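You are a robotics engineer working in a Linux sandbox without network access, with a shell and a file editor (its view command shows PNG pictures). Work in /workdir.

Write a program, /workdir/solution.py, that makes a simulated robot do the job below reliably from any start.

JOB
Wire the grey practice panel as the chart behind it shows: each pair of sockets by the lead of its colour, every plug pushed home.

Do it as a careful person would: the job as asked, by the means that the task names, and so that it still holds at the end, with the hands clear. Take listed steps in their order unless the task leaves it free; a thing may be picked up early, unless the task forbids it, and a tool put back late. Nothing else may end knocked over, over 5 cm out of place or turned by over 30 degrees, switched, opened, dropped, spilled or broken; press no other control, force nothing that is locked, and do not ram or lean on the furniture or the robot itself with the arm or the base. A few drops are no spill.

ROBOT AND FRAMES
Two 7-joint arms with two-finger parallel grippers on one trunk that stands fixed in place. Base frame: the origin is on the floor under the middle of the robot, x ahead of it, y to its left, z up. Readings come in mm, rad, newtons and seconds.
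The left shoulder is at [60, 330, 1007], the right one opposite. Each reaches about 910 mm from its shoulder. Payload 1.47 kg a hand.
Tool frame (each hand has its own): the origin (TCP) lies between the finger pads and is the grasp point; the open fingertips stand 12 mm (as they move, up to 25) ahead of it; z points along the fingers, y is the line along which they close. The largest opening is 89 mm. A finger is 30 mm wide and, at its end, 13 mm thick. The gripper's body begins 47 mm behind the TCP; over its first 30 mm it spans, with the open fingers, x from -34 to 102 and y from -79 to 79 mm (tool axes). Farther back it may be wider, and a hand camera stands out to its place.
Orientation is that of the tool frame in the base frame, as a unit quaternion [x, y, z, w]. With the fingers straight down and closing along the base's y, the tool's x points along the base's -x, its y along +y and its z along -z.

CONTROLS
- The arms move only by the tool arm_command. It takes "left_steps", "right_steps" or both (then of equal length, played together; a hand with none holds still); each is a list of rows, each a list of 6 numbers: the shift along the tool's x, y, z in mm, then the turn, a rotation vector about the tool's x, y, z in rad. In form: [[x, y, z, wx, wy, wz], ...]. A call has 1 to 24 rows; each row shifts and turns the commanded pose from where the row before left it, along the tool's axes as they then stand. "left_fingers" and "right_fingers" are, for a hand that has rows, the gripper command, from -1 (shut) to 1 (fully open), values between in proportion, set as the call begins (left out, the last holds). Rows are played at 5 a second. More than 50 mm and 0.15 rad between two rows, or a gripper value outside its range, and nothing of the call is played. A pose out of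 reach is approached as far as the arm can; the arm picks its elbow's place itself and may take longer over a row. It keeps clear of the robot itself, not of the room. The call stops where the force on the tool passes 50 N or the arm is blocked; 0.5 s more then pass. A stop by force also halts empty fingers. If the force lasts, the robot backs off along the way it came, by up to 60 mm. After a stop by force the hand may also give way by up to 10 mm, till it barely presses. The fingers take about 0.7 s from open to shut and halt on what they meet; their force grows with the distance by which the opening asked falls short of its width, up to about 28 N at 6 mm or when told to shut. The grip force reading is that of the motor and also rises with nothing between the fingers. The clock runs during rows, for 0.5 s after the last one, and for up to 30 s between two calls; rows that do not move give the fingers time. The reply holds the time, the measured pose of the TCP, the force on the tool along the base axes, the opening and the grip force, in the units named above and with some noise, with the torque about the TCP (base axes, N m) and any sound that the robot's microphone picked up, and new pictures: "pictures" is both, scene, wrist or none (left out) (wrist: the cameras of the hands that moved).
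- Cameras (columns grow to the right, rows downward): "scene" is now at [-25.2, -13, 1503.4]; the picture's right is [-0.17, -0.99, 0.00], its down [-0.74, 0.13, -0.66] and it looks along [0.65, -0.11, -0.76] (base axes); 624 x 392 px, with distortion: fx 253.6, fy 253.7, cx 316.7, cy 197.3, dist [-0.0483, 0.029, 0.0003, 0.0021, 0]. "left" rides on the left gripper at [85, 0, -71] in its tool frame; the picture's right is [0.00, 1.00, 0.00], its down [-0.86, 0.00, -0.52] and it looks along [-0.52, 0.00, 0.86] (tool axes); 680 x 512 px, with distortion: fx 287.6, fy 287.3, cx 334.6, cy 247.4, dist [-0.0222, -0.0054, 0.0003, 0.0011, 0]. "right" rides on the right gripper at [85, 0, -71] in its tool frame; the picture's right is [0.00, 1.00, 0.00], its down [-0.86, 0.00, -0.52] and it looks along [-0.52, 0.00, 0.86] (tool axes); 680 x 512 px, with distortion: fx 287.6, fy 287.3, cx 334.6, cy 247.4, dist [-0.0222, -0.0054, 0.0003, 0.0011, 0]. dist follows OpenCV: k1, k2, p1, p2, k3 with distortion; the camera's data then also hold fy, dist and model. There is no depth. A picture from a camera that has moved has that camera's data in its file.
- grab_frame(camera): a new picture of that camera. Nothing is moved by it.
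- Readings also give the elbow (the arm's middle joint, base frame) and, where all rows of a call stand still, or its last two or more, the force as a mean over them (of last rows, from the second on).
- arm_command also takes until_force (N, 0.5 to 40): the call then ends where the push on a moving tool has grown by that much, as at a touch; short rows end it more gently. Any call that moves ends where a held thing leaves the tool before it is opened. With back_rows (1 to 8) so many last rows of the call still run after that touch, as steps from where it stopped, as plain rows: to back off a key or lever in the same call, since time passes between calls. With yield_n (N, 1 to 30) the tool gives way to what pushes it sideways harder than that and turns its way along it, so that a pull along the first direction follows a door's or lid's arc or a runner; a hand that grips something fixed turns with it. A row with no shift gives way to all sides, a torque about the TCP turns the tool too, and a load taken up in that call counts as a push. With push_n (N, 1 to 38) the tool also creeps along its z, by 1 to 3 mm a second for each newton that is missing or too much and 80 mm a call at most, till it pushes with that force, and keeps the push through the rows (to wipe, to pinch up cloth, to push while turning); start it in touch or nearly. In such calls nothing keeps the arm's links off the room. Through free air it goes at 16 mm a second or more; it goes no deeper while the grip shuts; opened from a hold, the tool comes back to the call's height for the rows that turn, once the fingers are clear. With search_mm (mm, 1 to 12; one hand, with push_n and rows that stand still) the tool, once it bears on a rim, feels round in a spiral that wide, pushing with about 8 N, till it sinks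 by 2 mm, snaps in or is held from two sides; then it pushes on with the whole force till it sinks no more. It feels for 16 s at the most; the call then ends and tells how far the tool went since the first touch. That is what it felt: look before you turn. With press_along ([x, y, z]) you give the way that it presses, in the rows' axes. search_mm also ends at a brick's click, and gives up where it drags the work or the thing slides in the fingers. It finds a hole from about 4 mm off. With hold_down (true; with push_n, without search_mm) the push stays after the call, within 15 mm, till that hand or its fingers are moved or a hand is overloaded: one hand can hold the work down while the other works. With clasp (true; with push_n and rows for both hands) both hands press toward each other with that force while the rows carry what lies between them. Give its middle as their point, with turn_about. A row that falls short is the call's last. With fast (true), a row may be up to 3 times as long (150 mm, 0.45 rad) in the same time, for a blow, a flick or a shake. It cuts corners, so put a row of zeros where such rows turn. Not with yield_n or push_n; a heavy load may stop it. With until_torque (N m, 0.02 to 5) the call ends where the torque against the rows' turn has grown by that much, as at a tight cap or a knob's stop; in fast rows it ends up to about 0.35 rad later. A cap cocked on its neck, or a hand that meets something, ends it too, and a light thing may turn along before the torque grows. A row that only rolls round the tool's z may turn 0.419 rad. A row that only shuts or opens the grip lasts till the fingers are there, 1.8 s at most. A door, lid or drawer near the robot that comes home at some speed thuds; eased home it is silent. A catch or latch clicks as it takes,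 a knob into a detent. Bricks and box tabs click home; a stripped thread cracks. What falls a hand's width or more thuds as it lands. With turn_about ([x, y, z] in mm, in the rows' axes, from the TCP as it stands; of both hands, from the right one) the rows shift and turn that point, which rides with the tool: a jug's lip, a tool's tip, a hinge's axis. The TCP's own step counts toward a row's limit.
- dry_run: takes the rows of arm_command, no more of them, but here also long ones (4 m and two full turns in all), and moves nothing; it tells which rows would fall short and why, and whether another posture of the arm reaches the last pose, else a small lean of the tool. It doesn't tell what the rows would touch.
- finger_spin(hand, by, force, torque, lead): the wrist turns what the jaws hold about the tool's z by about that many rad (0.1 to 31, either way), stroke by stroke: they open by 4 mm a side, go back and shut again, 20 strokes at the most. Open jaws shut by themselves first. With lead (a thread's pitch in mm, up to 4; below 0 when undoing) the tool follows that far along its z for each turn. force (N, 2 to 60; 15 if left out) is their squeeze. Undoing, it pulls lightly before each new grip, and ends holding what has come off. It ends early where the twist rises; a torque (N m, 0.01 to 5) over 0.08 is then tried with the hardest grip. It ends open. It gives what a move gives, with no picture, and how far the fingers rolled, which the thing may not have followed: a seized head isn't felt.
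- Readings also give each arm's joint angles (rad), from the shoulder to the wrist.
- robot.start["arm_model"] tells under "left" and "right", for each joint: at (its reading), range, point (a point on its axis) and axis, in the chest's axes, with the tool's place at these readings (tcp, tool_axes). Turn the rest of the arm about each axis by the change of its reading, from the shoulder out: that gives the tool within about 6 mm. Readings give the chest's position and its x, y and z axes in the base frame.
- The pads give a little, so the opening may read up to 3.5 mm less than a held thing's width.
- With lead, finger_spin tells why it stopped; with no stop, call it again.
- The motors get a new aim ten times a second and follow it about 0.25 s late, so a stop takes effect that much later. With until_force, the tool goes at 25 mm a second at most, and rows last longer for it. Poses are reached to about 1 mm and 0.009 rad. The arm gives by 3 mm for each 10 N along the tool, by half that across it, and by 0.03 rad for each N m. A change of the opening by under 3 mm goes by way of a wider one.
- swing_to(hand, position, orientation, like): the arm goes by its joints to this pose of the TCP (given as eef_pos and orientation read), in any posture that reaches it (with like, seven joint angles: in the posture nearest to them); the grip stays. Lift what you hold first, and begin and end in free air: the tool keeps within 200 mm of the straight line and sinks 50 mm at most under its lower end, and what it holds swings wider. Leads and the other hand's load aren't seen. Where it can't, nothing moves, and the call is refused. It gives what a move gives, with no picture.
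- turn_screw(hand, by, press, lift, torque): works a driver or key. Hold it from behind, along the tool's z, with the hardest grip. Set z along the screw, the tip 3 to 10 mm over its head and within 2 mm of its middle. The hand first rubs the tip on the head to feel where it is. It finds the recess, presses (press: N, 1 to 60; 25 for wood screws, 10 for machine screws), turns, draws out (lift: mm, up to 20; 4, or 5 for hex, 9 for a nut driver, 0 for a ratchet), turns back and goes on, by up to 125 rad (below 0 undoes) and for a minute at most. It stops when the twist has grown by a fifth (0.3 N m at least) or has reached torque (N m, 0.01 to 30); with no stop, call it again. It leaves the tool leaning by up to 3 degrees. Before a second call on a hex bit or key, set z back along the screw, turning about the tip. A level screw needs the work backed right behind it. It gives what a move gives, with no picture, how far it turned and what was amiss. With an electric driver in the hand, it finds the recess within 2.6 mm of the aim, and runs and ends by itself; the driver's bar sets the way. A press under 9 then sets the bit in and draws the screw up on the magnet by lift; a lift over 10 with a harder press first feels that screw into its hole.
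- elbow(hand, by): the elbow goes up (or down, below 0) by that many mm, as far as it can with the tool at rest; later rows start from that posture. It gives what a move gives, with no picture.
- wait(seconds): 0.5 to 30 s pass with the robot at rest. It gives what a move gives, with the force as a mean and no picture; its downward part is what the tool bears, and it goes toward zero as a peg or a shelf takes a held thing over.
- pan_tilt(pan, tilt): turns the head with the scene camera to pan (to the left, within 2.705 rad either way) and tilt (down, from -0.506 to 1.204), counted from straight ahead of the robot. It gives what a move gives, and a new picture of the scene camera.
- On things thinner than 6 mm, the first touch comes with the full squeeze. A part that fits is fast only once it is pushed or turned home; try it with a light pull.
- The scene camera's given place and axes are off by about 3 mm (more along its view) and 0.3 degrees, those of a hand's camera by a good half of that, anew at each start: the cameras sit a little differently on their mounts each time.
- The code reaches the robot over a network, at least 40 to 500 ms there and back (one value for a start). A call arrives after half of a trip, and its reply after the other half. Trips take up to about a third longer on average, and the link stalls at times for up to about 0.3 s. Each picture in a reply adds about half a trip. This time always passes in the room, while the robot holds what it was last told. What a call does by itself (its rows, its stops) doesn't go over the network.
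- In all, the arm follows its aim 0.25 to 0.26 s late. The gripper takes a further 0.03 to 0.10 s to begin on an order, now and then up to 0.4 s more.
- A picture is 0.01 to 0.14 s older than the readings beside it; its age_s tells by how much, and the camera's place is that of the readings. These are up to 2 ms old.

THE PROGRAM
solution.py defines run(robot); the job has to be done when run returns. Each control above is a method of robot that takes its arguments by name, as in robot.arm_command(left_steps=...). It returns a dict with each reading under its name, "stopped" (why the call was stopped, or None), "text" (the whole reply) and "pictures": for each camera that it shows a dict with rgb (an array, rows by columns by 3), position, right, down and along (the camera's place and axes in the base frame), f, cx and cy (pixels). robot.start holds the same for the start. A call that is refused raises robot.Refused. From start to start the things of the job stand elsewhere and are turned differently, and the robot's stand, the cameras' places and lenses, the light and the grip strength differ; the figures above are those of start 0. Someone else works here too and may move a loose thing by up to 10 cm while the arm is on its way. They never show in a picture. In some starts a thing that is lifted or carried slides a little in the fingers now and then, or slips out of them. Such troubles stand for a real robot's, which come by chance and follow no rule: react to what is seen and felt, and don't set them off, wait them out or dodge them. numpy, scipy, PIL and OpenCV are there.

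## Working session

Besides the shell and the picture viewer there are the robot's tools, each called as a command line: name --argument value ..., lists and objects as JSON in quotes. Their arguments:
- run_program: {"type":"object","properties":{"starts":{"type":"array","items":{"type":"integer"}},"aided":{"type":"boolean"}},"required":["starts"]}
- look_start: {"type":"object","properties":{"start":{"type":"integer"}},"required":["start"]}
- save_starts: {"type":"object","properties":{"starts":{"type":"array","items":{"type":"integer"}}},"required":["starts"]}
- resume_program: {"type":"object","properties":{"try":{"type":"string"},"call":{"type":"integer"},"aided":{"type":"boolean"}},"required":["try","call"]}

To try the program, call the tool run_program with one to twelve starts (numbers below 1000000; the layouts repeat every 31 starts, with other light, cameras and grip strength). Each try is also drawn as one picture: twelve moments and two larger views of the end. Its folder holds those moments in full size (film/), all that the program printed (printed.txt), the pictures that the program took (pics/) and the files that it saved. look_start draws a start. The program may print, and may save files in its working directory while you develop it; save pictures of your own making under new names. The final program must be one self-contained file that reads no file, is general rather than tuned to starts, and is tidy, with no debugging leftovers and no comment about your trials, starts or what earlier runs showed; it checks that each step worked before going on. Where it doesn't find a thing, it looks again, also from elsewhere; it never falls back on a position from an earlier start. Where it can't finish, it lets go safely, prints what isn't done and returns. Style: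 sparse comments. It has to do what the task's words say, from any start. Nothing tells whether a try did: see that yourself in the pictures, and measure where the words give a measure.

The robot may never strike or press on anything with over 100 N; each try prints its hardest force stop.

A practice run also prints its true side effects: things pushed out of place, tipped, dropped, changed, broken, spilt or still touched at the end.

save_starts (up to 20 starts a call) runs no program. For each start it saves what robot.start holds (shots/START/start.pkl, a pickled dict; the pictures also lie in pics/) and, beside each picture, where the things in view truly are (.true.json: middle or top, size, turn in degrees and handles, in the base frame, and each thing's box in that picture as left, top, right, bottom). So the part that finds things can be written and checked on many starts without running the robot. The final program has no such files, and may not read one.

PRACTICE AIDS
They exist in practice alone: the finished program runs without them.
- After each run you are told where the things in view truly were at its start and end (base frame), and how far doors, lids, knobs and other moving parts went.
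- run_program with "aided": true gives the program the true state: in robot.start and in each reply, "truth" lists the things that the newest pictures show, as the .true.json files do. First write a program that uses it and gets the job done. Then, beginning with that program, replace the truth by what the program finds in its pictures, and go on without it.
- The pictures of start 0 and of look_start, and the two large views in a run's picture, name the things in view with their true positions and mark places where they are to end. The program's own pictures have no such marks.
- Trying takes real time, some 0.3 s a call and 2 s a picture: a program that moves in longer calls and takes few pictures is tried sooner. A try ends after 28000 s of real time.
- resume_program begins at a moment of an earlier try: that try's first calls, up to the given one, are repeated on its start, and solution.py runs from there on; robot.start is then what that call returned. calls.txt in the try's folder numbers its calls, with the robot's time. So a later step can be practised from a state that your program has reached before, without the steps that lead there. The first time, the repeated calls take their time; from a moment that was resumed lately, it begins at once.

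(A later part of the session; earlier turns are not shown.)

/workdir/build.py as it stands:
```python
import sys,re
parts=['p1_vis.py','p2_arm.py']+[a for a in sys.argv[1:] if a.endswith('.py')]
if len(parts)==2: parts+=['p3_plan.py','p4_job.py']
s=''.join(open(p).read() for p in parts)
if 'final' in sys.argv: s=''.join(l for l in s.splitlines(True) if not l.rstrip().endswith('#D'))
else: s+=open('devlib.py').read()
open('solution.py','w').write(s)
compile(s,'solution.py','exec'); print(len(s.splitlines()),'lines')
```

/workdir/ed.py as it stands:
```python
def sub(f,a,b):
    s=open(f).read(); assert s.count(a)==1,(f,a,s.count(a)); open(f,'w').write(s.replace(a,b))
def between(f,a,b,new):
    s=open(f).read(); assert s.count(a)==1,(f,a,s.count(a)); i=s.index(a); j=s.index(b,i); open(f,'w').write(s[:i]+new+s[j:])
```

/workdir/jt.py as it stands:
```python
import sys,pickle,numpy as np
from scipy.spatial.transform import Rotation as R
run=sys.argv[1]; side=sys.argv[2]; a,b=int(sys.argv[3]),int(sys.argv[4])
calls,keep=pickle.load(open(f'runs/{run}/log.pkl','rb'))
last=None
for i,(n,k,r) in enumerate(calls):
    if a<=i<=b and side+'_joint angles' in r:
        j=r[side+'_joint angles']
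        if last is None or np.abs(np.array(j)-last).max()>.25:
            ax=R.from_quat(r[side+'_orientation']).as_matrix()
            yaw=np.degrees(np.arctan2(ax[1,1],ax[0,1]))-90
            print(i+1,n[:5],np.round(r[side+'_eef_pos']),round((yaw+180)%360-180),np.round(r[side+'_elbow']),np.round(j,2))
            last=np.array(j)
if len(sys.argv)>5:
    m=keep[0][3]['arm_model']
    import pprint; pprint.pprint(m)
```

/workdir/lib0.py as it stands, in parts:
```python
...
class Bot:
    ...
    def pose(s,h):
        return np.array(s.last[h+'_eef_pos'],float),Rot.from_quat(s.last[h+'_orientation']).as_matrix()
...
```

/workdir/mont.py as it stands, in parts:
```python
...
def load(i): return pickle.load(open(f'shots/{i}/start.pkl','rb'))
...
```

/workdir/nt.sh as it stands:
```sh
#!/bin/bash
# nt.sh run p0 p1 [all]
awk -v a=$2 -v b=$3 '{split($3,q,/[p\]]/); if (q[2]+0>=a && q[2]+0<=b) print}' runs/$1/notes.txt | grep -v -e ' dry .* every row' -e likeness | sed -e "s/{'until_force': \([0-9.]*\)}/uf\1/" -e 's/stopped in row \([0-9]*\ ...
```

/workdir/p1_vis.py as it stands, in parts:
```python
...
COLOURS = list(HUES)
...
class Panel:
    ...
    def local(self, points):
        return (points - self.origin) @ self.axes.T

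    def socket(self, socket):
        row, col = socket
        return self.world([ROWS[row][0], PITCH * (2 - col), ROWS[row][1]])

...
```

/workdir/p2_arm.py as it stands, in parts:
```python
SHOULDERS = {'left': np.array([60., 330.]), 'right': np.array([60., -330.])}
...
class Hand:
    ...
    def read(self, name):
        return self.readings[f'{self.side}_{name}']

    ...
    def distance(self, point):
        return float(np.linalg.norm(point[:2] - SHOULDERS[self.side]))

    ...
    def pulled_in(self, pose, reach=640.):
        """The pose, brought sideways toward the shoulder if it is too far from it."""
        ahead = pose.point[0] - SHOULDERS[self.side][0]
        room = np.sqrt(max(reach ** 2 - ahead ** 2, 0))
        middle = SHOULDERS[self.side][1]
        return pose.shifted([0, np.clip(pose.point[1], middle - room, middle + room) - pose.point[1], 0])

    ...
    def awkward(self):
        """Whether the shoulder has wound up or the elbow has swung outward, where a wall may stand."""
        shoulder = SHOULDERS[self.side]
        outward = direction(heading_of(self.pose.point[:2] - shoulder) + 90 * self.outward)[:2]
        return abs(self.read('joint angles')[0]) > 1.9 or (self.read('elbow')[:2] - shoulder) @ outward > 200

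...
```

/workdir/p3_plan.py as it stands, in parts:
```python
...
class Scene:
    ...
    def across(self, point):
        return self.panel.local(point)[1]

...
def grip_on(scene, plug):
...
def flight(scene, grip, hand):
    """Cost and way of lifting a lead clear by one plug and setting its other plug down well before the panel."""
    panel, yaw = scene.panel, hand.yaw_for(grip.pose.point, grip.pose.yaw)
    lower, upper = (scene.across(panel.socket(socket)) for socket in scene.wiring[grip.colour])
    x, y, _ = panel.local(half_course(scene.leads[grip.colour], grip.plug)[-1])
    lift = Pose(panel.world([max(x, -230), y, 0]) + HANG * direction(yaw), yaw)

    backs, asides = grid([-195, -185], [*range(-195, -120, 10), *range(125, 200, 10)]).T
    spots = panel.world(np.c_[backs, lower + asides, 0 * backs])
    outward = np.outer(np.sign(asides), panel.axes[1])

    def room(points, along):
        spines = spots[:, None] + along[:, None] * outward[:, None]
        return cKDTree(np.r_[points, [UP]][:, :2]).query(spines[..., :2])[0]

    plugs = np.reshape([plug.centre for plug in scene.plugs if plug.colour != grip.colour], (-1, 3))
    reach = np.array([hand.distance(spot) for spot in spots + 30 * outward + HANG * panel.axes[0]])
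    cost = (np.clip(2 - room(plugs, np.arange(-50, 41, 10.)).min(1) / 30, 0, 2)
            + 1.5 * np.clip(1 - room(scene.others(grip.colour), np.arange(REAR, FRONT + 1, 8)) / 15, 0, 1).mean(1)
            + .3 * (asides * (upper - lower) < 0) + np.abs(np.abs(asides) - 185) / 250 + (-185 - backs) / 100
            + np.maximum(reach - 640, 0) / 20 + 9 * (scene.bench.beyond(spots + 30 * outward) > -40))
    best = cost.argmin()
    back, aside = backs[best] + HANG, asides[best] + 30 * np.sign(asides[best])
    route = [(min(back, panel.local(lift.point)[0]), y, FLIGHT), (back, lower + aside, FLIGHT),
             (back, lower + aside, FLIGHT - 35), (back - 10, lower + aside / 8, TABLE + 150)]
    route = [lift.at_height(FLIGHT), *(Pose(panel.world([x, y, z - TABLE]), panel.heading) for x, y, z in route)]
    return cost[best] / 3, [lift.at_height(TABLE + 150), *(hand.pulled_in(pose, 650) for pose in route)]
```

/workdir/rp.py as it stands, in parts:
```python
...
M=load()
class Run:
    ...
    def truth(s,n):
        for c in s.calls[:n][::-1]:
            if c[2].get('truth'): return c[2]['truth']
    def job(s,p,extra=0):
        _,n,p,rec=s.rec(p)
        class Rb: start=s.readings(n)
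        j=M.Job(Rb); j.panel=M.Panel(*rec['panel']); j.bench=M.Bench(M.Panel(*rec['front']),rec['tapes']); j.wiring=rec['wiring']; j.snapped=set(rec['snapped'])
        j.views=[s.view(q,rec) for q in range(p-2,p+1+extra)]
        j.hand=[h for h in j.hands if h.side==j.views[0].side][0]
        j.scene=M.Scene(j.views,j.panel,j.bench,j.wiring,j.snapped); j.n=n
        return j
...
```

View /workdir/runs/025_start84/film.png

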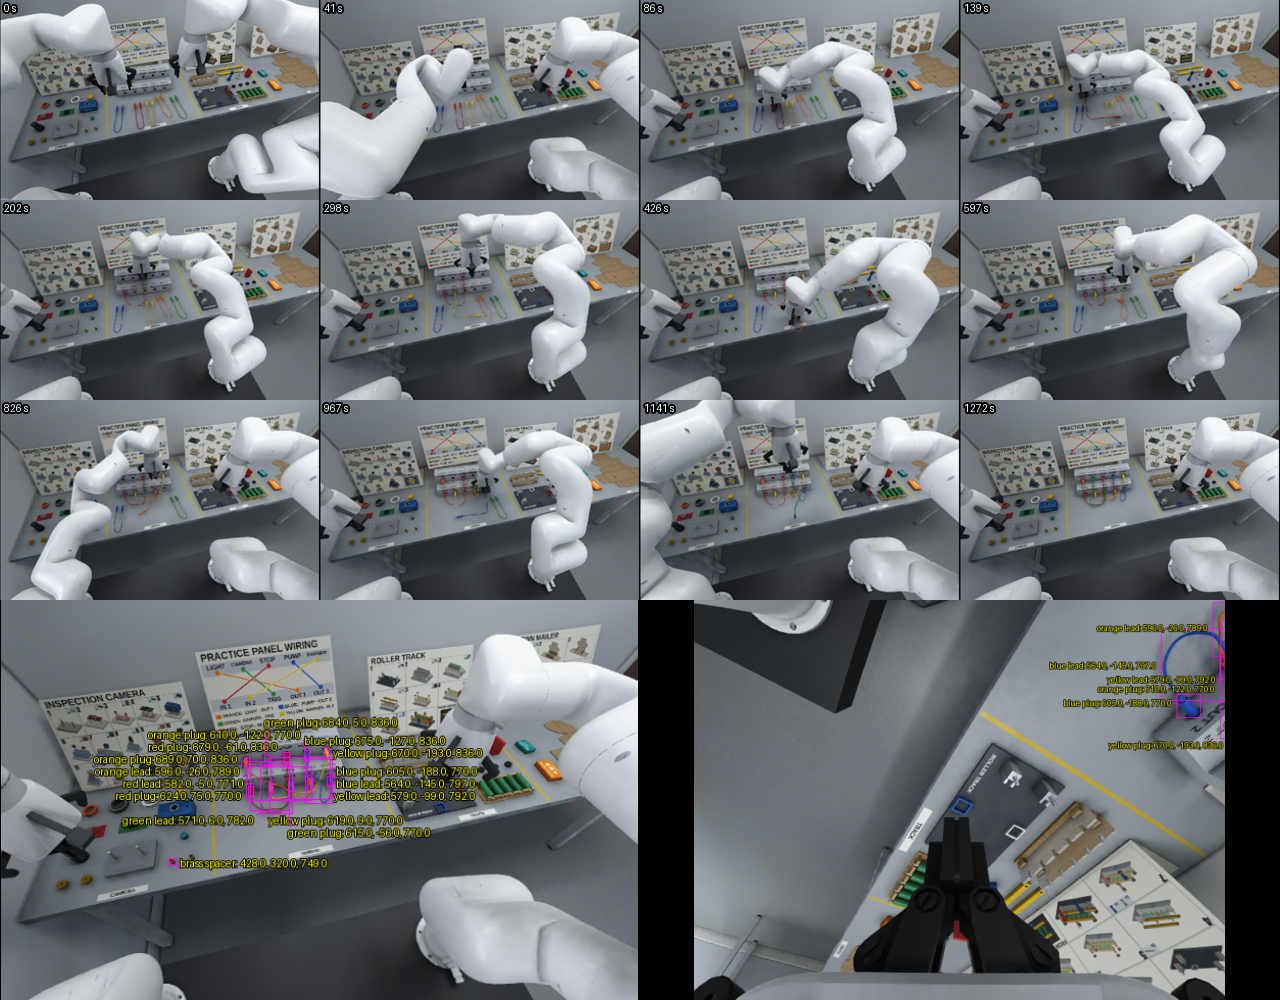

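```bash
cd /workdir && python3 jt.py 025_start84 right 240 320; ./nt.sh 025_start84 59 59 all | cut -c1-260; python3 jt.py 025_start87 right 190 215;  grep -n "^\[20[4-9] " runs/025_start87/notes.txt | cut -c1-250
```

```text
242 arm_c [ 580. -115.  958.] -4 [ 269. -353. 1217.] [-0.32  0.67  0.99  1.4  -0.44  1.49 -2.4 ]
245 arm_c [ 536. -136.  930.] 26 [ 202. -389. 1259.] [-0.72  0.47  1.26  1.91 -0.5   1.13 -2.85]
248 arm_c [ 536. -139.  788.] 25 [ 273. -387. 1210.] [-0.48  0.72  0.97  1.94 -0.72  0.97 -2.72]
251 arm_c [ 536. -138.  929.] 25 [ 222. -382. 1250.] [-0.59  0.51  1.17  1.8  -0.48  1.25 -2.85]
253 arm_c [ 402. -185.  961.] -4 [  53. -488. 1260.] [-1.83  0.67  2.4   2.54 -0.72  1.03 -2.07]
255 arm_c [414.  16. 959.] -4 [  95. -296. 1300.] [-1.45  0.02  2.3   2.13 -0.29  0.88 -2.05]
257 arm_c [581. -97. 962.] -4 [ 209. -190. 1223.] [-2.2  -0.62  2.34  1.35  0.48  1.52 -2.93]
260 arm_c [ 548. -158.  929.] -11 [ 142. -234. 1276.] [-1.94 -0.32  2.19  1.91  0.3   1.07 -2.82]
263 arm_c [ 548. -161.  782.] -11 [ 187. -183. 1232.] [-2.09 -0.58  2.38  2.02  0.57  0.77 -3.  ]
268 arm_c [ 547. -160.  931.] -11 [ 140. -234. 1277.] [-1.9  -0.31  2.15  1.92  0.3   1.06 -2.82]
271 swing [ 330. -380. 1030.] -60 [ -88. -300. 1264.] [-0.21 -0.71  0.02  2.47  0.01  1.39 -2.28]
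272 arm_c [ 402. -194.  960.] -4 [ -40. -342. 1288.] [ 0.21 -0.52  0.22  2.62 -0.01  0.8  -2.66]
274 arm_c [413.   1. 961.] -4 [  75. -295. 1302.] [ 0.22 -0.07  0.6   2.18 -0.22  0.87 -2.13]
276 arm_c [ 578. -107.  961.] -4 [ 240. -301. 1244.] [ 0.06  0.49  0.42  1.42 -0.1   1.42 -2.6 ]
279 arm_c [ 546. -160.  929.] -14 [ 164. -310. 1285.] [-0.03  0.2   0.39  1.93 -0.09  1.03 -2.49]
282 arm_c [ 547. -162.  784.] -14 [ 230. -312. 1249.] [ 0.01  0.44  0.33  2.06 -0.23  0.67 -2.4 ]
289 arm_c [ 456. -143.  890.] -14 [ 106. -307. 1300.] [-0.01 -0.    0.45  2.28 -0.01  0.87 -2.44]
290 arm_c [ 459. -144. 1112.] -14 [  74. -309. 1307.] [ 0.   -0.13  0.4   1.75  0.05  1.51 -2.5 ]
292 arm_c [ 512.   98. 1113.] -4 [ 246. -162. 1168.] [ 0.65  0.83  0.46  0.41 -0.35  1.93 -2.23]
293 arm_c [ 510.  102. 1077.] -4 [ 239. -114. 1099.] [ 0.8   1.1   0.52 -0.03 -0.53  2.08 -2.3 ]
315 swing [ 330. -380. 1030.] -60 [ -89. -305. 1264.] [-0.17 -0.72 -0.01  2.47 -0.01  1.38 -2.27]
[281 p59] closer [-0.3 0.1 0. ] turn -0.09 pitch 0.00 cost 0.45 0.45 entry [ 0. 0. 14.1] exit [-10. 0. 15.1] z 766.00 0.79
[282 p59] mv r [ 547.2 -161.7 783. ] -14 err [-0.2 -0.3 0.7] 0.0 F [0.4 0. 0.7] w 19.90 uf4.0 
[283 p59] mv r [ 547.2 -161.7 766. ] -14 err [ 2. 1. -0.4] -0.1 F [ 1. -0.4 -0.6] w 19.90 uf4.0 
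[284 p59] width 13.20
[284 p59] side [ 0. 12. 0.] reach 19.90
[285 p59] mv r [ 549.3 -160.9 768.9] -14 err [-0.1 -0.1 -0.2] -0.0 F [-0.1 0.2 0.3] w 13.20 
[286 p59] mv r [ 547.2 -161.7 780.1] -14 err [ 0.9 -0.7 -0.6] 0.4 F [ 0.1 0.3 -0.5] w 13.20 uf6.0 
[287 p59] mv r [ 537.5 -159.3 781.1] -14 err [-0. -0.5 0.8] 0.2 F [ 1.1 -0.4 0.3] w 13.20 uf6.0 
[288 p59] mv r [ 537.5 -159.3 858. ] -14 err [-0.6 2.2 -0.8] -0.2 F [-0.6 0.2 -1.3] w 13.20 uf6.0 
[289 p59] mv r [ 455.7 -142.4 890. ] -14 err [-0.1 -0.9 0.1] -0.3 F [-0.7 0. -0.5] w 13.20 uf6.0 
[290 p59] mv r [ 455.7 -142.4 1112. ] -14 err [ 3.3 -1.1 -0.4] 0.0 F [0.1 0.6 0.1] w 13.20 uf6.0 
[291 p59] mv r [ 456.4 -132.4 1112. ] -4 err [-1.3 -0.1 0.5] 0.2 F [-0.6 0.3 -0.6] w 13.20 uf6.0 
[292 p59] mv r [ 510.2 99.6 1112. ] -4 err [ 1.4 -1.6 1. ] 0.1 F [0.1 0. 0.1] w 13.20 uf6.0 
[293 p59] mv r [ 510.2 99.6 1077. ] -4 err [-0.4 1.9 0. ] -0.0 F [ 0.1 1.1 -1. ] w 13.20 uf6.0 
[294 p59] mv r [487.1 -87.4 890. ] -4 err [ 23.7 186.2 185.2] -0.0 F [0.4 0.6 0.2] w 13.20 uf6.0 
[295 p59] mv r [ 578.3 -108.7 858. ] -4 err [-66.2 205.5 215. ] -0.0 F [0.5 0. 0.5] w 13.20 uf6.0 
[296 p59] mv r [ 577.5 -120.6 789.9] -4 err [-64.2 217. 281. ] -0.0 F [ 0.3 -0.6 -0.9] w 13.20 uf4.0 
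[298 p59] mv r [ 577.5 -120.6 789.9] -4 err [-62.1 214.4 276.9] -0.1 F [-0.4 0.4 0.8] w 13.20 uf4.0 
[300 p59] mv r [ 577.5 -120.6 789.9] -4 err [-58.7 212.4 274.6] 0.0 F [-0.9 -0.4 0.3] w 13.20 uf4.0 
[302 p59] mv r [ 577.5 -120.6 789.9] -4 err [-55.8 209.4 270.2] -0.1 F [ 0.6 0.4 -0.4] w 13.20 uf4.0 
[302 p59] spot [-153.6 -59.5 0. ] -4.07
[303 p59] mv r [ 469.1 -106.5 858. ] -4 err [ 53.6 194.9 200.8] -0.0 F [-0.2 -0.7 -0.7] w 13.20 uf7.0 
[304 p59] mv r [522.7 88.4 766.4] -4 err [ 0.6 0.8 290.2] 0.0 F [ 0.1 -0.4 -0.2] w 13.20 uf4.0 
[304 p59] FAILED
[306 p59] mv r [ 523.2 89.3 1056.4] -4 err [1.7 0.8 0. ] -0.0 F [-0.1 0.3 -0.3] w 19.70 uf4.0 
[308 p59] mv r [423.9 126.5 960. ] -4 err [101. -36.4 96.3] -0.1 F [-0.2 -0.4 0.3] w 0.00 
192 arm_c [ 330. -380. 1030.] -60 [ -90. -301. 1262.] [-0.2  -0.72  0.01  2.47  0.01  1.39 -2.29]
206 arm_c [ 511. -298.  929.] 0 [ 107. -328. 1302.] [ 0.07 -0.01  0.    2.17  0.    0.99 -3.07]
210 arm_c [ 510. -298.  783.] 0 [ 182. -330. 1278.] [-0.    0.26  0.07  2.32 -0.04  0.56 -3.05]
216 arm_c [ 419. -295.  889.] 0 [  68. -514. 1244.] [-1.78  0.71  1.96  2.5  -0.75  1.09 -2.46]
203:[204 t523 p43]   swung left [ 329.2  380.3 1029.7] [-0.187, -0.716, 0.003, 2.47, 0.0, 1.389, -2.278] None 47, 0.01, 1.386, -2.29]|right_elbow: [-90.4, -301.4, 1262.1]|chest position: [-0.1, -0.2, 1007.0]|chest axes: [[1.0, 0.0001, 0.0], [-0.0001,
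204:[205 t523 p43] dry right every row is in reach
205:[205 t523 p43] MOVE green (0, 2) right direct plug 0.10 [ -51.2 -239.7    6.5] yaw 0 [(-144, -242), (-126, 185), (-137, 23)]
206:[206 t526 p43]   mv r [ 510.9 -299.8  930. ] 0 err [-0.   1.3 -0.7] -0.1 F [ 0.5 -0.3 -0.2] w 19.90   
207:[207 t527 p43]   mv r [ 510.9 -299.8  858. ] 0 err [-0.2  1.2 71.3] -0.1 F [-0.3 -0.2  1.5] w 19.90   
208:[208 t527 p44]   closer [-0.5  0.9  0. ] turn 0.56 pitch 0.00 cost 0.00 0.00 entry [0. 0. 0.] exit [0. 0. 1.] z 766.00 0.82
209:[209 t531 p44]   mv r [ 510.5 -299.   783. ] 1 err [ -0.5   0.6 134.4] -0.6 F [ 0.3 -0.6 -0.5] w 19.90 {'until_force': 4.0}  
```

```bash
cd /workdir && cat > t31.py <<'E'
import sys,glob,pickle,re,numpy as np
from scipy.spatial.transform import Rotation as R
SH={'left':np.array([60,330.]),'right':np.array([60,-330.])}
rows=[]
for b in sys.argv[1:]:
  for d in sorted(glob.glob(f'runs/{b}_start*')):
    try: calls,keep=pickle.load(open(d+'/log.pkl','rb'))
    except Exception: continue
    for i,(n,k,r) in enumerate(calls):
        if n!='arm_command': continue
        s='left' if 'left_steps' in k else 'right'
        p=np.array(r[s+'_eef_pos']); j=r[s+'_joint angles']
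        ax=R.from_quat(r[s+'_orientation']).as_matrix()
        rows.append((d[5:],i+1,s[0],np.linalg.norm(p[:2]-SH[s]),p[2],j[3],j[4],np.degrees(np.arccos(-ax[2,2])),'stretched' in r['text'],j))
print(len(rows))
hi=[r for r in rows if r[4]>1090]
for lo in range(540,660,10):
    x=np.array([r[5] for r in hi if lo<=r[3]<lo+10 and r[7]<5])
    if len(x): print(lo,len(x),np.round([x.min(),np.median(x),x.max()],2),sum(r[8] for r in hi if lo<=r[3]<lo+10 and r[7]<5))
seen={}
for r in sorted(rows,key=lambda r:r[5]):
    if r[5]<.62 and r[0] not in seen:
        seen[r[0]]=1; print(r[0],r[1],r[2],round(r[3]),round(r[4]),'pitch',round(r[7]),r[8],r[9])
E
python3 t31.py 019 020 021 023 024 025 | head -60
```

```text
20146
540 25 [1.2  1.28 1.32] 0
550 39 [1.16 1.21 1.26] 0
560 31 [1.13 1.16 1.2 ] 0
570 16 [1.04 1.09 1.13] 0
580 31 [0.96 1.01 1.06] 0
590 28 [0.84 0.91 0.97] 0
600 37 [0.74 0.78 0.87] 0
610 26 [0.4  0.62 0.75] 0
620 12 [0.34 0.42 0.55] 2
025_start84 295 r 622 1073 pitch 0 False [0.805, 1.122, 0.508, -0.077, -0.532, 2.093, -2.313]
019_start52 436 r 665 967 pitch 7 True [0.574, 1.141, 0.595, 0.29, -0.45, 1.845, -2.339]
020_start65 83 l 666 959 pitch 8 True [0.677, 1.131, 0.419, 0.314, -0.281, 1.817, -2.321]
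024_start70 66 l 653 967 pitch 10 True [0.606, 1.101, -0.087, 0.321, 0.178, 1.862, -2.548]
020_start61 539 l 657 967 pitch 10 True [0.567, 1.11, 0.368, 0.325, -0.211, 1.848, -2.363]
025_start79 106 r 703 929 pitch 0 False [0.546, 1.201, 0.688, 0.326, -0.635, 1.677, -2.3]
025_start85 29 l 664 960 pitch 8 True [0.609, 1.117, 0.291, 0.326, -0.168, 1.815, -2.436]
020_start62 274 l 694 855 pitch 6 False [0.463, 1.283, 0.279, 0.328, -0.211, 1.63, -2.58]
023_start61 284 l 667 962 pitch 8 True [0.564, 1.145, 0.75, 0.33, -0.574, 1.827, -2.264]
025_start91 276 l 647 988 pitch 10 False [0.616, 1.061, 0.009, 0.33, 0.101, 1.883, -2.48]
020_start57 60 l 701 930 pitch 0 False [0.637, 1.169, 0.276, 0.332, -0.255, 1.655, -2.449]
024_start69 317 r 622 1112 pitch 0 False [0.92, 0.855, 0.009, 0.337, -0.005, 1.946, -2.264]
024_start74 201 l 663 963 pitch 8 True [0.623, 1.101, 0.124, 0.337, -0.016, 1.812, -2.44]
020_start54 31 l 663 968 pitch 8 True [0.613, 1.098, 0.307, 0.34, -0.188, 1.817, -2.426]
023_start34 29 l 665 959 pitch 8 True [0.667, 1.115, 0.394, 0.344, -0.246, 1.806, -2.34]
021_start61 214 r 642 990 pitch 10 False [0.483, 1.094, 0.826, 0.347, -0.618, 1.932, -2.433]
025_start81 89 r 663 960 pitch 8 True [0.524, 1.141, 0.794, 0.347, -0.627, 1.847, -2.372]
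025_start83 283 r 646 993 pitch 10 False [0.468, 1.077, 0.668, 0.347, -0.463, 1.902, -2.365]
023_start51 238 l 664 958 pitch 8 True [0.565, 1.145, 0.794, 0.349, -0.621, 1.841, -2.367]
023_start60 414 l 665 960 pitch 8 True [0.552, 1.138, 0.742, 0.349, -0.562, 1.831, -2.311]
024_start76 181 r 663 961 pitch 8 True [0.574, 1.11, 0.445, 0.351, -0.311, 1.815, -2.384]
020_start40 306 l 663 961 pitch 9 True [0.717, 1.098, 0.157, 0.354, -0.026, 1.805, -2.325]
021_start65 29 l 666 960 pitch 8 True [0.677, 1.107, 0.368, 0.356, -0.23, 1.798, -2.328]
024_start75 212 l 686 990 pitch 1 False [0.609, 1.08, -0.578, 0.356, 0.513, 1.744, -2.674]
024_start68 100 r 650 982 pitch 10 True [-2.279, -1.086, 2.475, 0.36, 0.691, 1.908, -2.534]
020_start59 302 l 665 960 pitch 8 True [0.565, 1.136, 0.77, 0.361, -0.595, 1.829, -2.334]
023_start59 298 l 661 976 pitch 8 True [0.557, 1.11, 0.771, 0.361, -0.586, 1.848, -2.342]
024_start72 211 l 664 956 pitch 9 True [0.592, 1.115, 0.463, 0.361, -0.304, 1.806, -2.367]
024_start77 99 r 644 988 pitch 10 False [0.536, 1.065, 0.534, 0.361, -0.363, 1.895, -2.478]
019_start39 89 r 646 989 pitch 10 False [0.435, 1.087, 0.796, 0.363, -0.588, 1.911, -2.41]
019_start44 29 l 664 960 pitch 8 True [0.607, 1.103, 0.375, 0.363, -0.232, 1.801, -2.342]
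025_start80 80 l 662 960 pitch 8 True [0.578, 1.112, 0.576, 0.368, -0.417, 1.819, -2.388]
025_start87 201 l 666 960 pitch 8 True [0.646, 1.14, 0.824, 0.37, -0.634, 1.827, -2.274]
020_start53 449 l 648 976 pitch 10 True [0.511, 1.073, 0.478, 0.375, -0.321, 1.869, -2.508]
021_start60 256 r 665 962 pitch 8 True [0.581, 1.108, 0.576, 0.375, -0.414, 1.806, -2.356]
021_start34 31 l 662 966 pitch 8 True [0.668, 1.086, 0.384, 0.377, -0.234, 1.805, -2.325]
023_start58 31 l 647 989 pitch 9 False [0.548, 1.124, 1.112, 0.377, -0.862, 1.937, -2.288]
024_start71 231 l 667 961 pitch 8 True [0.62, 1.138, 0.853, 0.379, -0.651, 1.822, -2.185]
025_start92 269 l 664 958 pitch 9 True [0.524, 1.134, 0.787, 0.379, -0.586, 1.824, -2.257]
025_start88 120 r 651 974 pitch 10 True [0.414, 1.129, 0.981, 0.38, -0.747, 1.902, -2.332]
019_start51 230 l 664 968 pitch 7 True [0.559, 1.117, 0.803, 0.387, -0.627, 1.829, -2.349]
023_start55 90 r 663 974 pitch 8 True [0.609, 1.105, 0.78, 0.387, -0.579, 1.827, -2.22]
024_start67 299 l 650 989 pitch 10 False [-2.265, -1.061, 2.494, 0.389, 0.679, 1.894, -2.463]
025_start96 29 l 663 960 pitch 9 True [0.661, 1.087, 0.344, 0.391, -0.19, 1.791, -2.332]
025_start89 31 l 651 982 pitch 10 True [0.663, 1.044, 0.319, 0.398, -0.162, 1.843, -2.421]
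024_start66 328 l 709 906 pitch 0 False [0.634, 1.173, 0.288, 0.4, -0.269, 1.581, -2.311]
020_start34 84 l 662 959 pitch 9 False [0.557, 1.126, 0.803, 0.403, -0.581, 1.82, -2.278]
019_start31 214 r 695 960 pitch 0 True [-2.595, -1.094, 2.724, 0.405, 0.368, 1.669, -2.758]
023_start64 101 l 621 1110 pitch 0 False [0.784, 0.836, 0.476, 0.412, -0.368, 1.932, -2.142]
019_start36 297 l 651 990 pitch 10 False [-2.262, -1.044, 2.534, 0.414, 0.637, 1.88, -2.459]/workdir/t31.py:14: RuntimeWarning: invalid value encountered in arccos
  rows.append((d[5:],i+1,s[0],np.linalg.norm(p[:2]-SH[s]),p[2],j[3],j[4],np.degrees(np.arccos(-ax[2,2])),'stretched' in r['text'],j))
```

```bash
cd /workdir && ./nt.sh 025_start81 23 76 | cut -c1-210 | grep -v "order\|swung\|SURVEY" | awk '/MOVE (green|blue)/{skip=1} /MOVE red/{skip=0} !skip'
```

```text
[90 p23] loose r(-55,84,5.7 h5 t0 0.94) r(-50,50,5.3 h4 t0 0.86) o(20,-250,5.8 h-11 t0 0.94) o(26,-215,6.3 h-12 t0 0.66) g(-68,-159,5.8 h-18 t-1 0.87) g(-57,-126,5.8 h-17 t0 0.82) b(-110,179,6.1 h19 t0 0.94) b(
[93 p23] MOVE red (0, 0) left direct plug 0.06 [-64.2 83.5 6.5] yaw 6 [(-157, 70), (-127, -83), (-137, 105)]
[96 p24] closer [ 0. -0.5 0. ] turn 0.30 pitch 0.00 cost 0.00 0.00 entry [0. 0. 0.] exit [0. 0. 1.] z 766.00 0.74
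[97 p24] mv l [567.8 156.4 783. ] 6 err [ 0.8 -1. 6.2] 0.0 F [-0.6 0.5 2. ] w 20.10 uf4.0 STOP r3
[97 p24] FAILED
[105 p27] loose r(-55,84,6.3 h6 t0 0.94) r(-51,50,6.3 h4 t0 0.86) o(20,-250,5.8 h-11 t0 0.94) o(25,-215,6.3 h-11 t0 0.83) g(-57,-125,5.5 h-17 t0 0.86) g(-68,-158,5.7 h-18 t-1 0.86) b(-110,180,6.1 h20 t0 0.92) b
[106 p27] MOVE red (0, 0) left direct plug 0.60 [-59.6 49.9 6.5] yaw 4 [(-157, 50), (-127, -82), (-137, 105)]
[109 p28] closer [-0.2 -0.1 0. ] turn -0.37 pitch 0.00 cost 0.60 1.60 entry [0. 0. 0.] exit [0. 0. 1.] z 766.00 0.86
[109 p28] FAILED
[117 p31] loose r(-55,84,5.6 h6 t0 0.93) r(-50,50,5.9 h3 t5 0.75) o(20,-250,5.4 h-11 t0 0.94) o(26,-215,5.7 h-11 t0 0.88) g(-68,-159,5.4 h-17 t0 0.86) g(-57,-126,5.4 h-17 t0 0.85) b(-109,180,5.8 h20 t0 0.92) b(
[118 p31] MOVE red (0, 0) left direct plug 0.71 [-64. 83.8 6.5] yaw 6 [(-157, 70), (-127, -83), (-137, 105)]
[121 p32] closer [ 0.1 -0. 0. ] turn -0.24 pitch 0.00 cost 0.00 0.00 entry [0. 0. 0.] exit [0. 0. 1.] z 766.00 0.93
[122 p32] mv l [568.7 155.5 783. ] 6 err [ 0.3 -0.3 5.7] 0.1 F [-1.1 0.4 1.9] w 20.10 uf4.0 STOP r3
[122 p32] FAILED
[130 p35] loose r(-55,84,5.8 h6 t0 0.93) r(-50,50,5.5 h3 t-1 0.86) o(21,-251,4.8 h-11 t0 0.94) o(26,-215,5.7 h-11 t0 0.84) g(-57,-125,5.3 h-17 t-1 0.87) g(-68,-159,5.2 h-18 t-1 0.86) b(-109,138,6.0 h-12 t0 0.91
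[131 p35] MOVE red (0, 0) left shift cable 1.33 [-99.1 47.4 4.2] yaw 6 []
[134 p36] closer [-0.4 -0.1 -0.1] turn 0.01 pitch 0.00 cost 0.02 0.03 entry [0. 0. 0.] exit [0. 0. 1.] z 765.30 None
[139 p36] width 2.80
[139 p36] spot [-153.7 96.4 0. ] 5.73
[143 p36] mv l [478.7 166.4 766. ] 6 err [ 2. -0.7 2.7] -0.2 F [0.2 0.1 1.5] w 2.80 uf4.0 STOP r3
[152 p39] loose r(-103,88,5.9 h-20 t0 0.73) r(-107,114,7.2 h27 t-6 0.73) o(20,-250,5.5 h-11 t0 0.93) o(26,-215,6.3 h-12 t0 0.83) g(-68,-158,5.7 h-18 t-1 0.89) g(-58,-125,5.6 h-17 t-1 0.87) b(-110,180,6.6 h20 t0
[153 p39] dry left left hand would fall short: row 8 (row 8: the arm is stretched; short by 22.0 mm and 0.0 rad; another posture of the arm reaches the last pose)
[154 p39] dry left left hand would fall short: row 8 (row 8: the arm is stretched; short by 22.0 mm and 0.0 rad; another posture of the arm reaches the last pose)
[281 p59] MOVE red (0, 0) left shift cable 1.60 [-167.2 108.3 2.2] yaw -18 []
[284 p60] closer [ -9.2 -15.8 0.6] turn 28.24 pitch 0.00 cost 0.07 0.11 entry [0. 0. 0.] exit [0. 0. 1.] z 765.30 None
[288 p61] closer [-0.2 19. -0.9] turn -28.95 pitch 0.00 cost 0.11 0.12 entry [0. 0. 0.] exit [0. 0. 1.] z 765.30 None
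[289 p61] FAILED
[297 p64] loose r(-103,88,5.9 h-16 t0 0.69) r(-106,112,6.9 h26 t-7 0.67) o(20,-250,5.4 h-11 t0 0.94) o(26,-215,5.6 h-11 t0 0.84)
[298 p64] MOVE red (0, 0) left shift cable 1.58 [-167.9 94.5 3.6] yaw 11 []
[301 p65] closer [-8.9 -1.8 -0.9] turn -1.05 pitch 0.00 cost 0.06 0.11 entry [0. 0. 0.] exit [0. 0. 1.] z 765.30 None
[306 p65] mv l [455.6 162.3 765.3] 10 err [-0.5 -0. 3.4] 0.2 F [-0.4 -0.4 1.2] w 20.00 uf4.0 STOP r3
[307 p65] width 0.00
[308 p65] FAILED
[316 p68] loose r(-104,88,5.9 h-20 t0 0.73) r(-106,114,6.7 h24 t-6 0.71) o(20,-250,5.5 h-11 t0 0.94) o(26,-215,5.9 h-11 t0 0.82)
[317 p68] MOVE red (0, 0) left shift cable 1.70 [-195.2 91.8 1.6] yaw 5 []
[320 p69] closer [ 3.1 0.5 -0.3] turn 1.08 pitch 0.00 cost 0.20 0.18 entry [0. 0. 0.] exit [0. 0. 1.] z 765.30 None
[324 p69] width 2.70
[324 p69] spot [-153.9 156.6 0. ] 5.96
[339 p72] loose r(-70,145,5.7 h-28 t0 0.93) r(-82,100,5.9 h-17 t0 0.92) o(20,-249,5.7 h-11 t0 0.94) o(26,-215,5.9 h-12 t0 0.76)
[340 p72] MOVE red (0, 0) left direct plug 0.04 [-90.1 103.2 6.5] yaw -18 [(-175, 140), (-126, -83), (-137, 105)]
[343 p73] closer [0.1 0. 0. ] turn -0.11 pitch 0.00 cost 0.00 0.00 entry [0. 0. 0.] exit [0. 0. 1.] z 766.00 0.93
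[347 p73] width 12.80
[347 p73] side [0. 0. 0.] reach 19.20
[362 p74] hold [0.1 0.2 0.6] rims 5 [0. 0. 0.]
[363 p74] mv l [622. 204.5 789.6] 1 err [-12.3 -0.2 -0.5] 0.0 F [-0.9 1.1 0. ] w 12.80 13.00 STOP r16
[363 p74] push 0.32 [22.7 0.1 -0.5]
```

```bash
cd /workdir && cat crop.py | head -20; python3 crop.py 2 1 0 680 0 512 025_81:22 025_81:23 025_81:24 025_81:28; cat rp.py
```

```text
import sys
from dv import *
# crop.py cols scale x0 x1 y0 y1 run:p ...
cols,sc=int(sys.argv[1]),float(sys.argv[2]); x0,x1,y0,y1=map(int,sys.argv[3:7]); ims=[];names=[]
for a in sys.argv[7:]:
    r,p=a.split(':'); b,s=r.split('_'); im=loadpic(wrist(f'{b}_start{s}')[int(p)-1])['rgb'][::-1,::-1]; ims.append(im[y0:y1,x0:x1].copy()); names.append(a)
sheet(ims,cols,sc,flip=False,names=names)
import importlib.util,sys,os,subprocess
from dv import *
def load():
    src=''.join(open(p).read() for p in ['p1_vis.py','p2_arm.py','p3_plan.py','p4_job.py'])+open('devlib.py').read()
    open('/tmp/M.py','w').write(src)
    sp=importlib.util.spec_from_file_location('M','/tmp/M.py'); M=importlib.util.module_from_spec(sp); sp.loader.exec_module(M); return M
M=load()
class Run:
    def __init__(s,name):
        s.name=name; s.calls,s.keep=calls(name); s.pics=wrist(name); s.scenes=[k for k in s.keep if k[0]=='scene']
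        s.grabs=[i for i,c in enumerate(s.calls) if c[0]=='grab_frame']
    def readings(s,n):
        r=dict(s.keep[0][3])
        for c in s.calls[:n]: r.update(c[2])
        return r
    def view(s,p,rec=None):
        "p: 1-based picture number"
        rec=rec or s.scenes[0][3]; i=s.grabs[p-1]; side=s.calls[i][1]['camera']; r=s.readings(i)
        c=loadpic(s.pics[p-1]); R=M.Rotation.from_quat(r[side+'_orientation']).as_matrix()
        v=M.View(c,np.array(r[side+'_eef_pos'],float),R,max(r[side+'_grip_width'],0),rec['mounts'][side]); v.raw=c['rgb']; v.side=side
        v.hide_tapes(rec['tapes']); return v
    def rec(s,p): return min(s.scenes,key=lambda k:abs(k[2]-p))
    def truth(s,n):
        for c in s.calls[:n][::-1]:
            if c[2].get('truth'): return c[2]['truth']
    def job(s,p,extra=0):
        _,n,p,rec=s.rec(p)
        class Rb: start=s.readings(n)
        j=M.Job(Rb); j.panel=M.Panel(*rec['panel']); j.bench=M.Bench(M.Panel(*rec['front']),rec['tapes']); j.wiring=rec['wiring']; j.snapped=set(rec['snapped'])
        j.views=[s.view(q,rec) for q in range(p-2,p+1+extra)]
        j.hand=[h for h in j.hands if h.side==j.views[0].side][0]
        j.scene=M.Scene(j.views,j.panel,j.bench,j.wiring,j.snapped); j.n=n
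        return j
def show(j,out='v/a.png',sc=1.0):
    a=np.hstack([cv2.resize(drawplugs(v,j.scene.plugs)[::-1,::-1],None,fx=sc,fy=sc)[:,:,:] for v in j.views[:2]])
    m=mapimg(M,j.panel,[j.scene.leads[k] for k in range(5)],j.scene.plugs,sc=.9)
    b=cv2.resize(drawplugs(j.views[-1],j.scene.plugs)[::-1,::-1],None,fx=sc,fy=sc)
    m=cv2.resize(m,(b.shape[1],b.shape[0]))
    cv2.imwrite(out,np.vstack([a,np.hstack([b,m])])[:,:,::-1])
if __name__=='__main__':
    r=Run(sys.argv[1]); j=r.job(int(sys.argv[2]),int(sys.argv[3]) if len(sys.argv)>3 else 0); show(j)
    for ps in j.scene.loose.values():
        for p in ps:
            g=M.grip_on(j.scene,p); print(M.COLOURS[p.colour],j.panel.local(p.centre).round(1),'h%.0f t%.0f s%.2f cost %.2f'%(p.heading,p.tilt,p.score,g.cost))
    for m in j.moves()[:6]: print('%.2f'%m.cost,M.COLOURS[m.grip.colour],m.hand.side,m.direct,bool(m.grip.plug),j.panel.local(m.grip.target).round(0))
```

View /workdir/v/a.png

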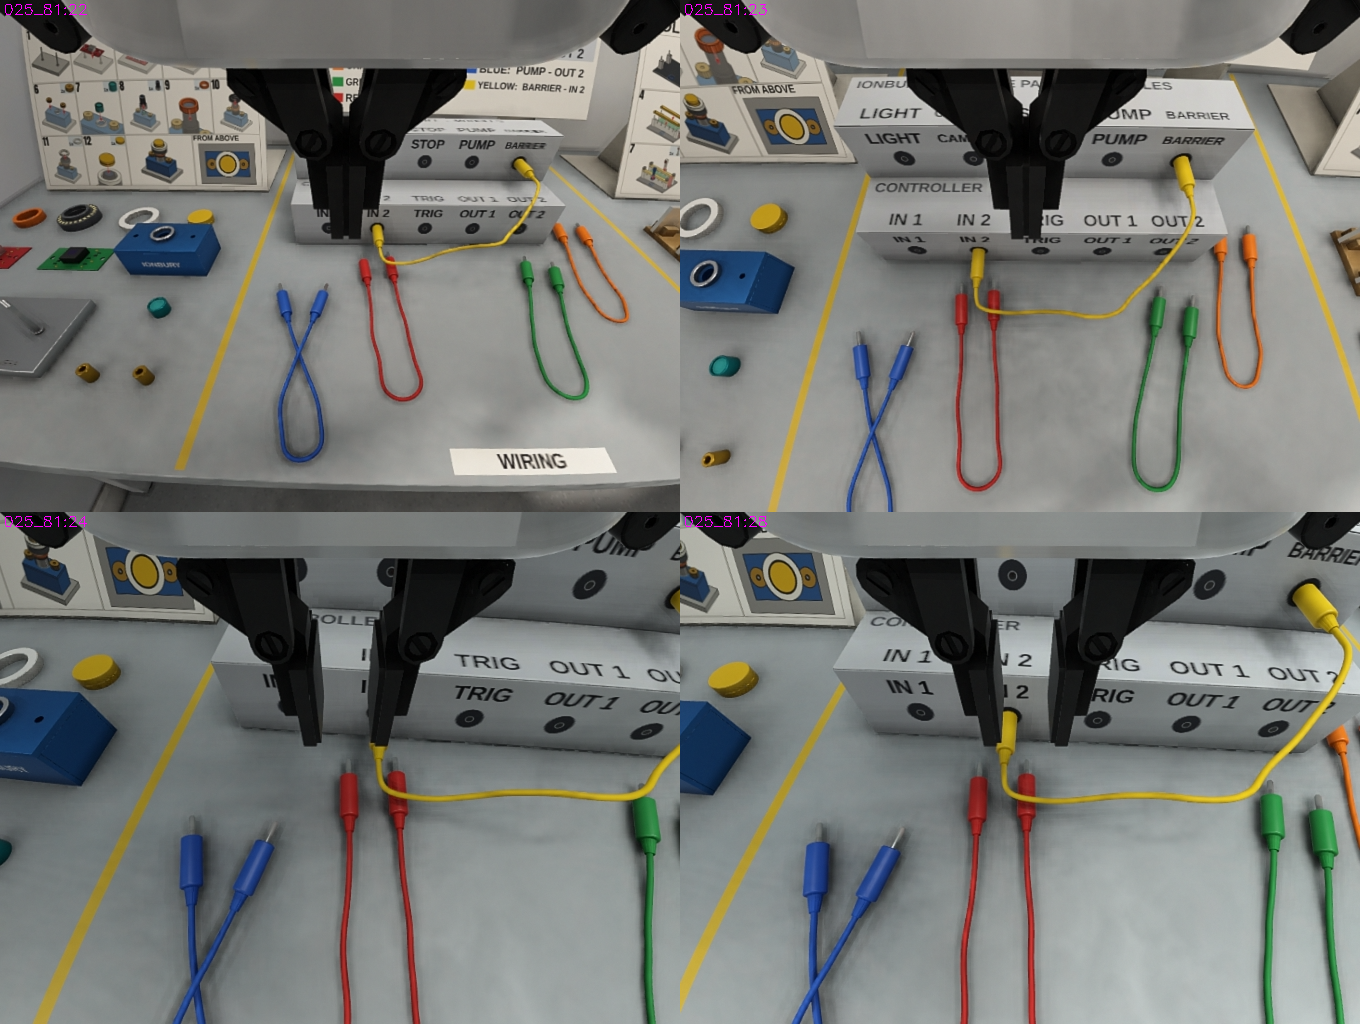

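```bash
cd /workdir && cat > t32.py <<'E'
from rp import *
r=Run('025_start81')
for extra in (0,1):
    j=r.job(23,extra)
    q=j.panel.local(j.scene.leads[2]); q=q[(q[:,1]>0)&(q[:,0]<-35)]
    print(extra,len(q)); print(np.unique((q/4).round()*4,axis=0).astype(int).tolist())
    for p in j.scene.loose[0]:
        g=M.grip_on(j.scene,p); print(j.panel.local(p.centre),g.cost,j.panel.local(g.pose.point))
print([ (t['name'],j.panel.local(np.array(t['centre'])).round()) for t in r.truth(j.n) if 'yellow' in t['name']])
E
python3 t32.py
```

```text
0 111
[[-72, 44, 32], [-72, 48, 32], [-68, 0, 44], [-68, 4, 40], [-68, 4, 44], [-68, 8, 40], [-68, 12, 36], [-68, 16, 32], [-68, 16, 36], [-68, 20, 32], [-68, 24, 32], [-68, 28, 28], [-68, 32, 28], [-68, 48, 28], [-64, 32, 28], [-64, 36, 24], [-64, 36, 28], [-64, 40, 24], [-64, 44, 24], [-64, 48, 24], [-64, 52, 24], [-64, 56, 24], [-64, 56, 28], [-60, 60, 24], [-60, 64, 28], [-56, 64, 28], [-52, 64, 28], [-48, 64, 28], [-44, 64, 28], [-40, 64, 28], [-40, 64, 32], [-36, 64, 32]]
[-55.69483124  84.2286091    5.71761458] 0.0 [-64.16332854  83.4974774   26.        ]
[-50.69956276  50.00698496   5.34912249] 1.4626666666666668 [-59.18567316  49.52125833  26.        ]
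1 189
[[-68, 0, 44], [-68, 4, 40], [-68, 4, 44], [-68, 8, 36], [-68, 8, 40], [-68, 12, 36], [-68, 16, 32], [-68, 16, 36], [-68, 20, 32], [-68, 24, 28], [-68, 24, 32], [-68, 28, 28], [-68, 48, 28], [-64, 28, 28], [-64, 32, 24], [-64, 32, 28], [-64, 36, 28], [-64, 40, 24], [-64, 40, 28], [-64, 44, 24], [-64, 44, 28], [-64, 48, 28], [-64, 52, 28], [-64, 52, 32], [-64, 56, 28], [-64, 56, 32], [-64, 60, 28], [-60, 44, 24], [-60, 60, 24], [-60, 60, 28], [-60, 60, 32], [-60, 64, 28], [-60, 64, 32], [-56, 64, 28], [-56, 64, 32], [-52, 64, 28], [-52, 64, 32], [-48, 64, 28], [-48, 64, 32], [-44, 64, 32], [-40, 64, 32], [-40, 64, 36], [-36, 64, 32], [-36, 68, 32]]
[-55.69316397  83.7354532    6.56230878] 0.0 [-64.15765162  82.95927742  26.        ]
[-51.2282873   49.45504851   6.95370824] 1.6 [-59.71625865  49.00300607  26.        ]
[('yellow lead', array([-48., -45.,  61.])), ('yellow plug', array([  54., -134.,   96.])), ('yellow plug', array([-11.,  65.,  30.]))]
```

```bash
cd /workdir && mkdir -p old025 && cp p?_*.py old025/ && cat > t33.py <<'E'
from rp import *
import re,glob,sys,pickle
out={}
for d in sorted(glob.glob('runs/025_start*')):
    r=Run(d[5:]); L=open(d+'/notes.txt').read().split('\n')
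    for l in L:
        m=re.match(r'\[(\d+) t(\d+) p(\d+)\] MOVE (\w+) \(0, ',l)
        if not m: continue
        j=r.job(int(m[3])); k=M.COLOURS.index(m[4])
        if any(e in j.scene.seated for e in j.wiring[k]) or not j.scene.loose[k]: continue
        g=M.grip_on(j.scene,j.scene.loose[k][0])
        h=[h for h in j.hands if h.side in l][0]
        c,route=M.flight(j.scene,g,h)
        low=j.scene.across(j.panel.socket(j.wiring[k][0]))
        print(d[9:],m[3],m[4],h.side[0],'%.2f'%c,'aside',round(j.panel.local(route[3].point)[1]-low),'reach',[round(h.distance(p.point)) for p in route[1:4]],flush=True)
E
python3 t33.py > /tmp/a.txt; python3 - <<'E'
from ed import *
sub('p3_plan.py',"np.maximum(reach - 640, 0) / 20","np.maximum(reach - 602, 0) / 20")
sub('p3_plan.py',"hand.pulled_in(pose, 650) for pose in route","hand.pulled_in(pose, 610) for pose in route")
sub('p2_arm.py','''        """Whether the shoulder has wound up or the elbow has swung outward, where a wall may stand."""
        shoulder = SHOULDERS[self.side]
''','''        """Whether the shoulder has wound up, or the elbow has bent backward or swung out toward a wall."""
        shoulder, joints = SHOULDERS[self.side], self.read('joint angles')
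''')
sub('p2_arm.py',"""return abs(self.read('joint angles')[0]) > 1.9 or (self""","""return abs(joints[0]) > 1.9 or joints[3] < .25 or (self""")
E
python3 t33.py > /tmp/b.txt; paste /tmp/a.txt <(cut -d' ' -f5- /tmp/b.txt) | awk -F'\t' '{split($1,a," "); s=a[5]; for(i=6;i<=length(a);i++) s=s" "a[i]; if (s!=$2) print}'; wc -l /tmp/a.txt
```

```text
start83 31 yellow l 0.03 aside -205 reach [503, 494, 615]	0.04 aside -185 reach [503, 494, 602]
start84 33 orange r 0.00 aside 215 reach [436, 430, 622]	0.04 aside 185 reach [436, 430, 600]
start84 37 orange r 0.00 aside 215 reach [458, 466, 622]	0.04 aside 185 reach [458, 466, 600]
start84 41 orange r 0.00 aside 215 reach [444, 453, 622]	0.04 aside 185 reach [444, 453, 600]
start84 46 orange r 0.00 aside 215 reach [451, 465, 622]	0.04 aside 185 reach [451, 465, 600]
start84 50 orange r 0.00 aside 215 reach [444, 448, 622]	0.04 aside 185 reach [444, 448, 600]
start84 54 orange r 0.00 aside 215 reach [441, 445, 622]	0.04 aside 185 reach [441, 445, 600]
start84 58 orange r 0.00 aside 215 reach [438, 443, 622]	0.04 aside 185 reach [438, 443, 600]
start84 76 blue r 0.00 aside 215 reach [618, 625, 576]	0.00 aside 215 reach [610, 610, 576]
start84 86 green r 0.07 aside 165 reach [387, 384, 634]	0.10 aside -215 reach [387, 384, 430]
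start85 46 green r 0.01 aside 205 reach [393, 394, 607]	0.03 aside 195 reach [393, 394, 600]
start87 13 red l 0.05 aside -215 reach [478, 493, 608]	0.08 aside -215 reach [478, 493, 601]
start87 43 green r 0.04 aside 185 reach [360, 359, 613]	0.07 aside 165 reach [360, 359, 597]
start91 71 green r 0.08 aside 155 reach [434, 434, 635]	0.10 aside -215 reach [434, 434, 446]
start92 32 red l 0.03 aside -195 reach [464, 459, 603]	0.04 aside -195 reach [464, 459, 603]
start92 42 orange r 0.00 aside 215 reach [447, 447, 621]	0.04 aside 185 reach [447, 447, 601]
start92 52 green r 0.05 aside 175 reach [423, 431, 639]	0.10 aside -215 reach [423, 431, 456]
start96 58 blue r 0.00 aside 215 reach [589, 611, 477]	0.00 aside 215 reach [589, 610, 477]
82 /tmp/a.txt
```

```bash
cd /workdir && python3 build.py final && grep -c "dev\.\|truth\|open(\|traceback" solution.py; awk 'length>120' solution.py | wc -l; cp solution.py final026.py
```

```text
1567 lines
0
0
```

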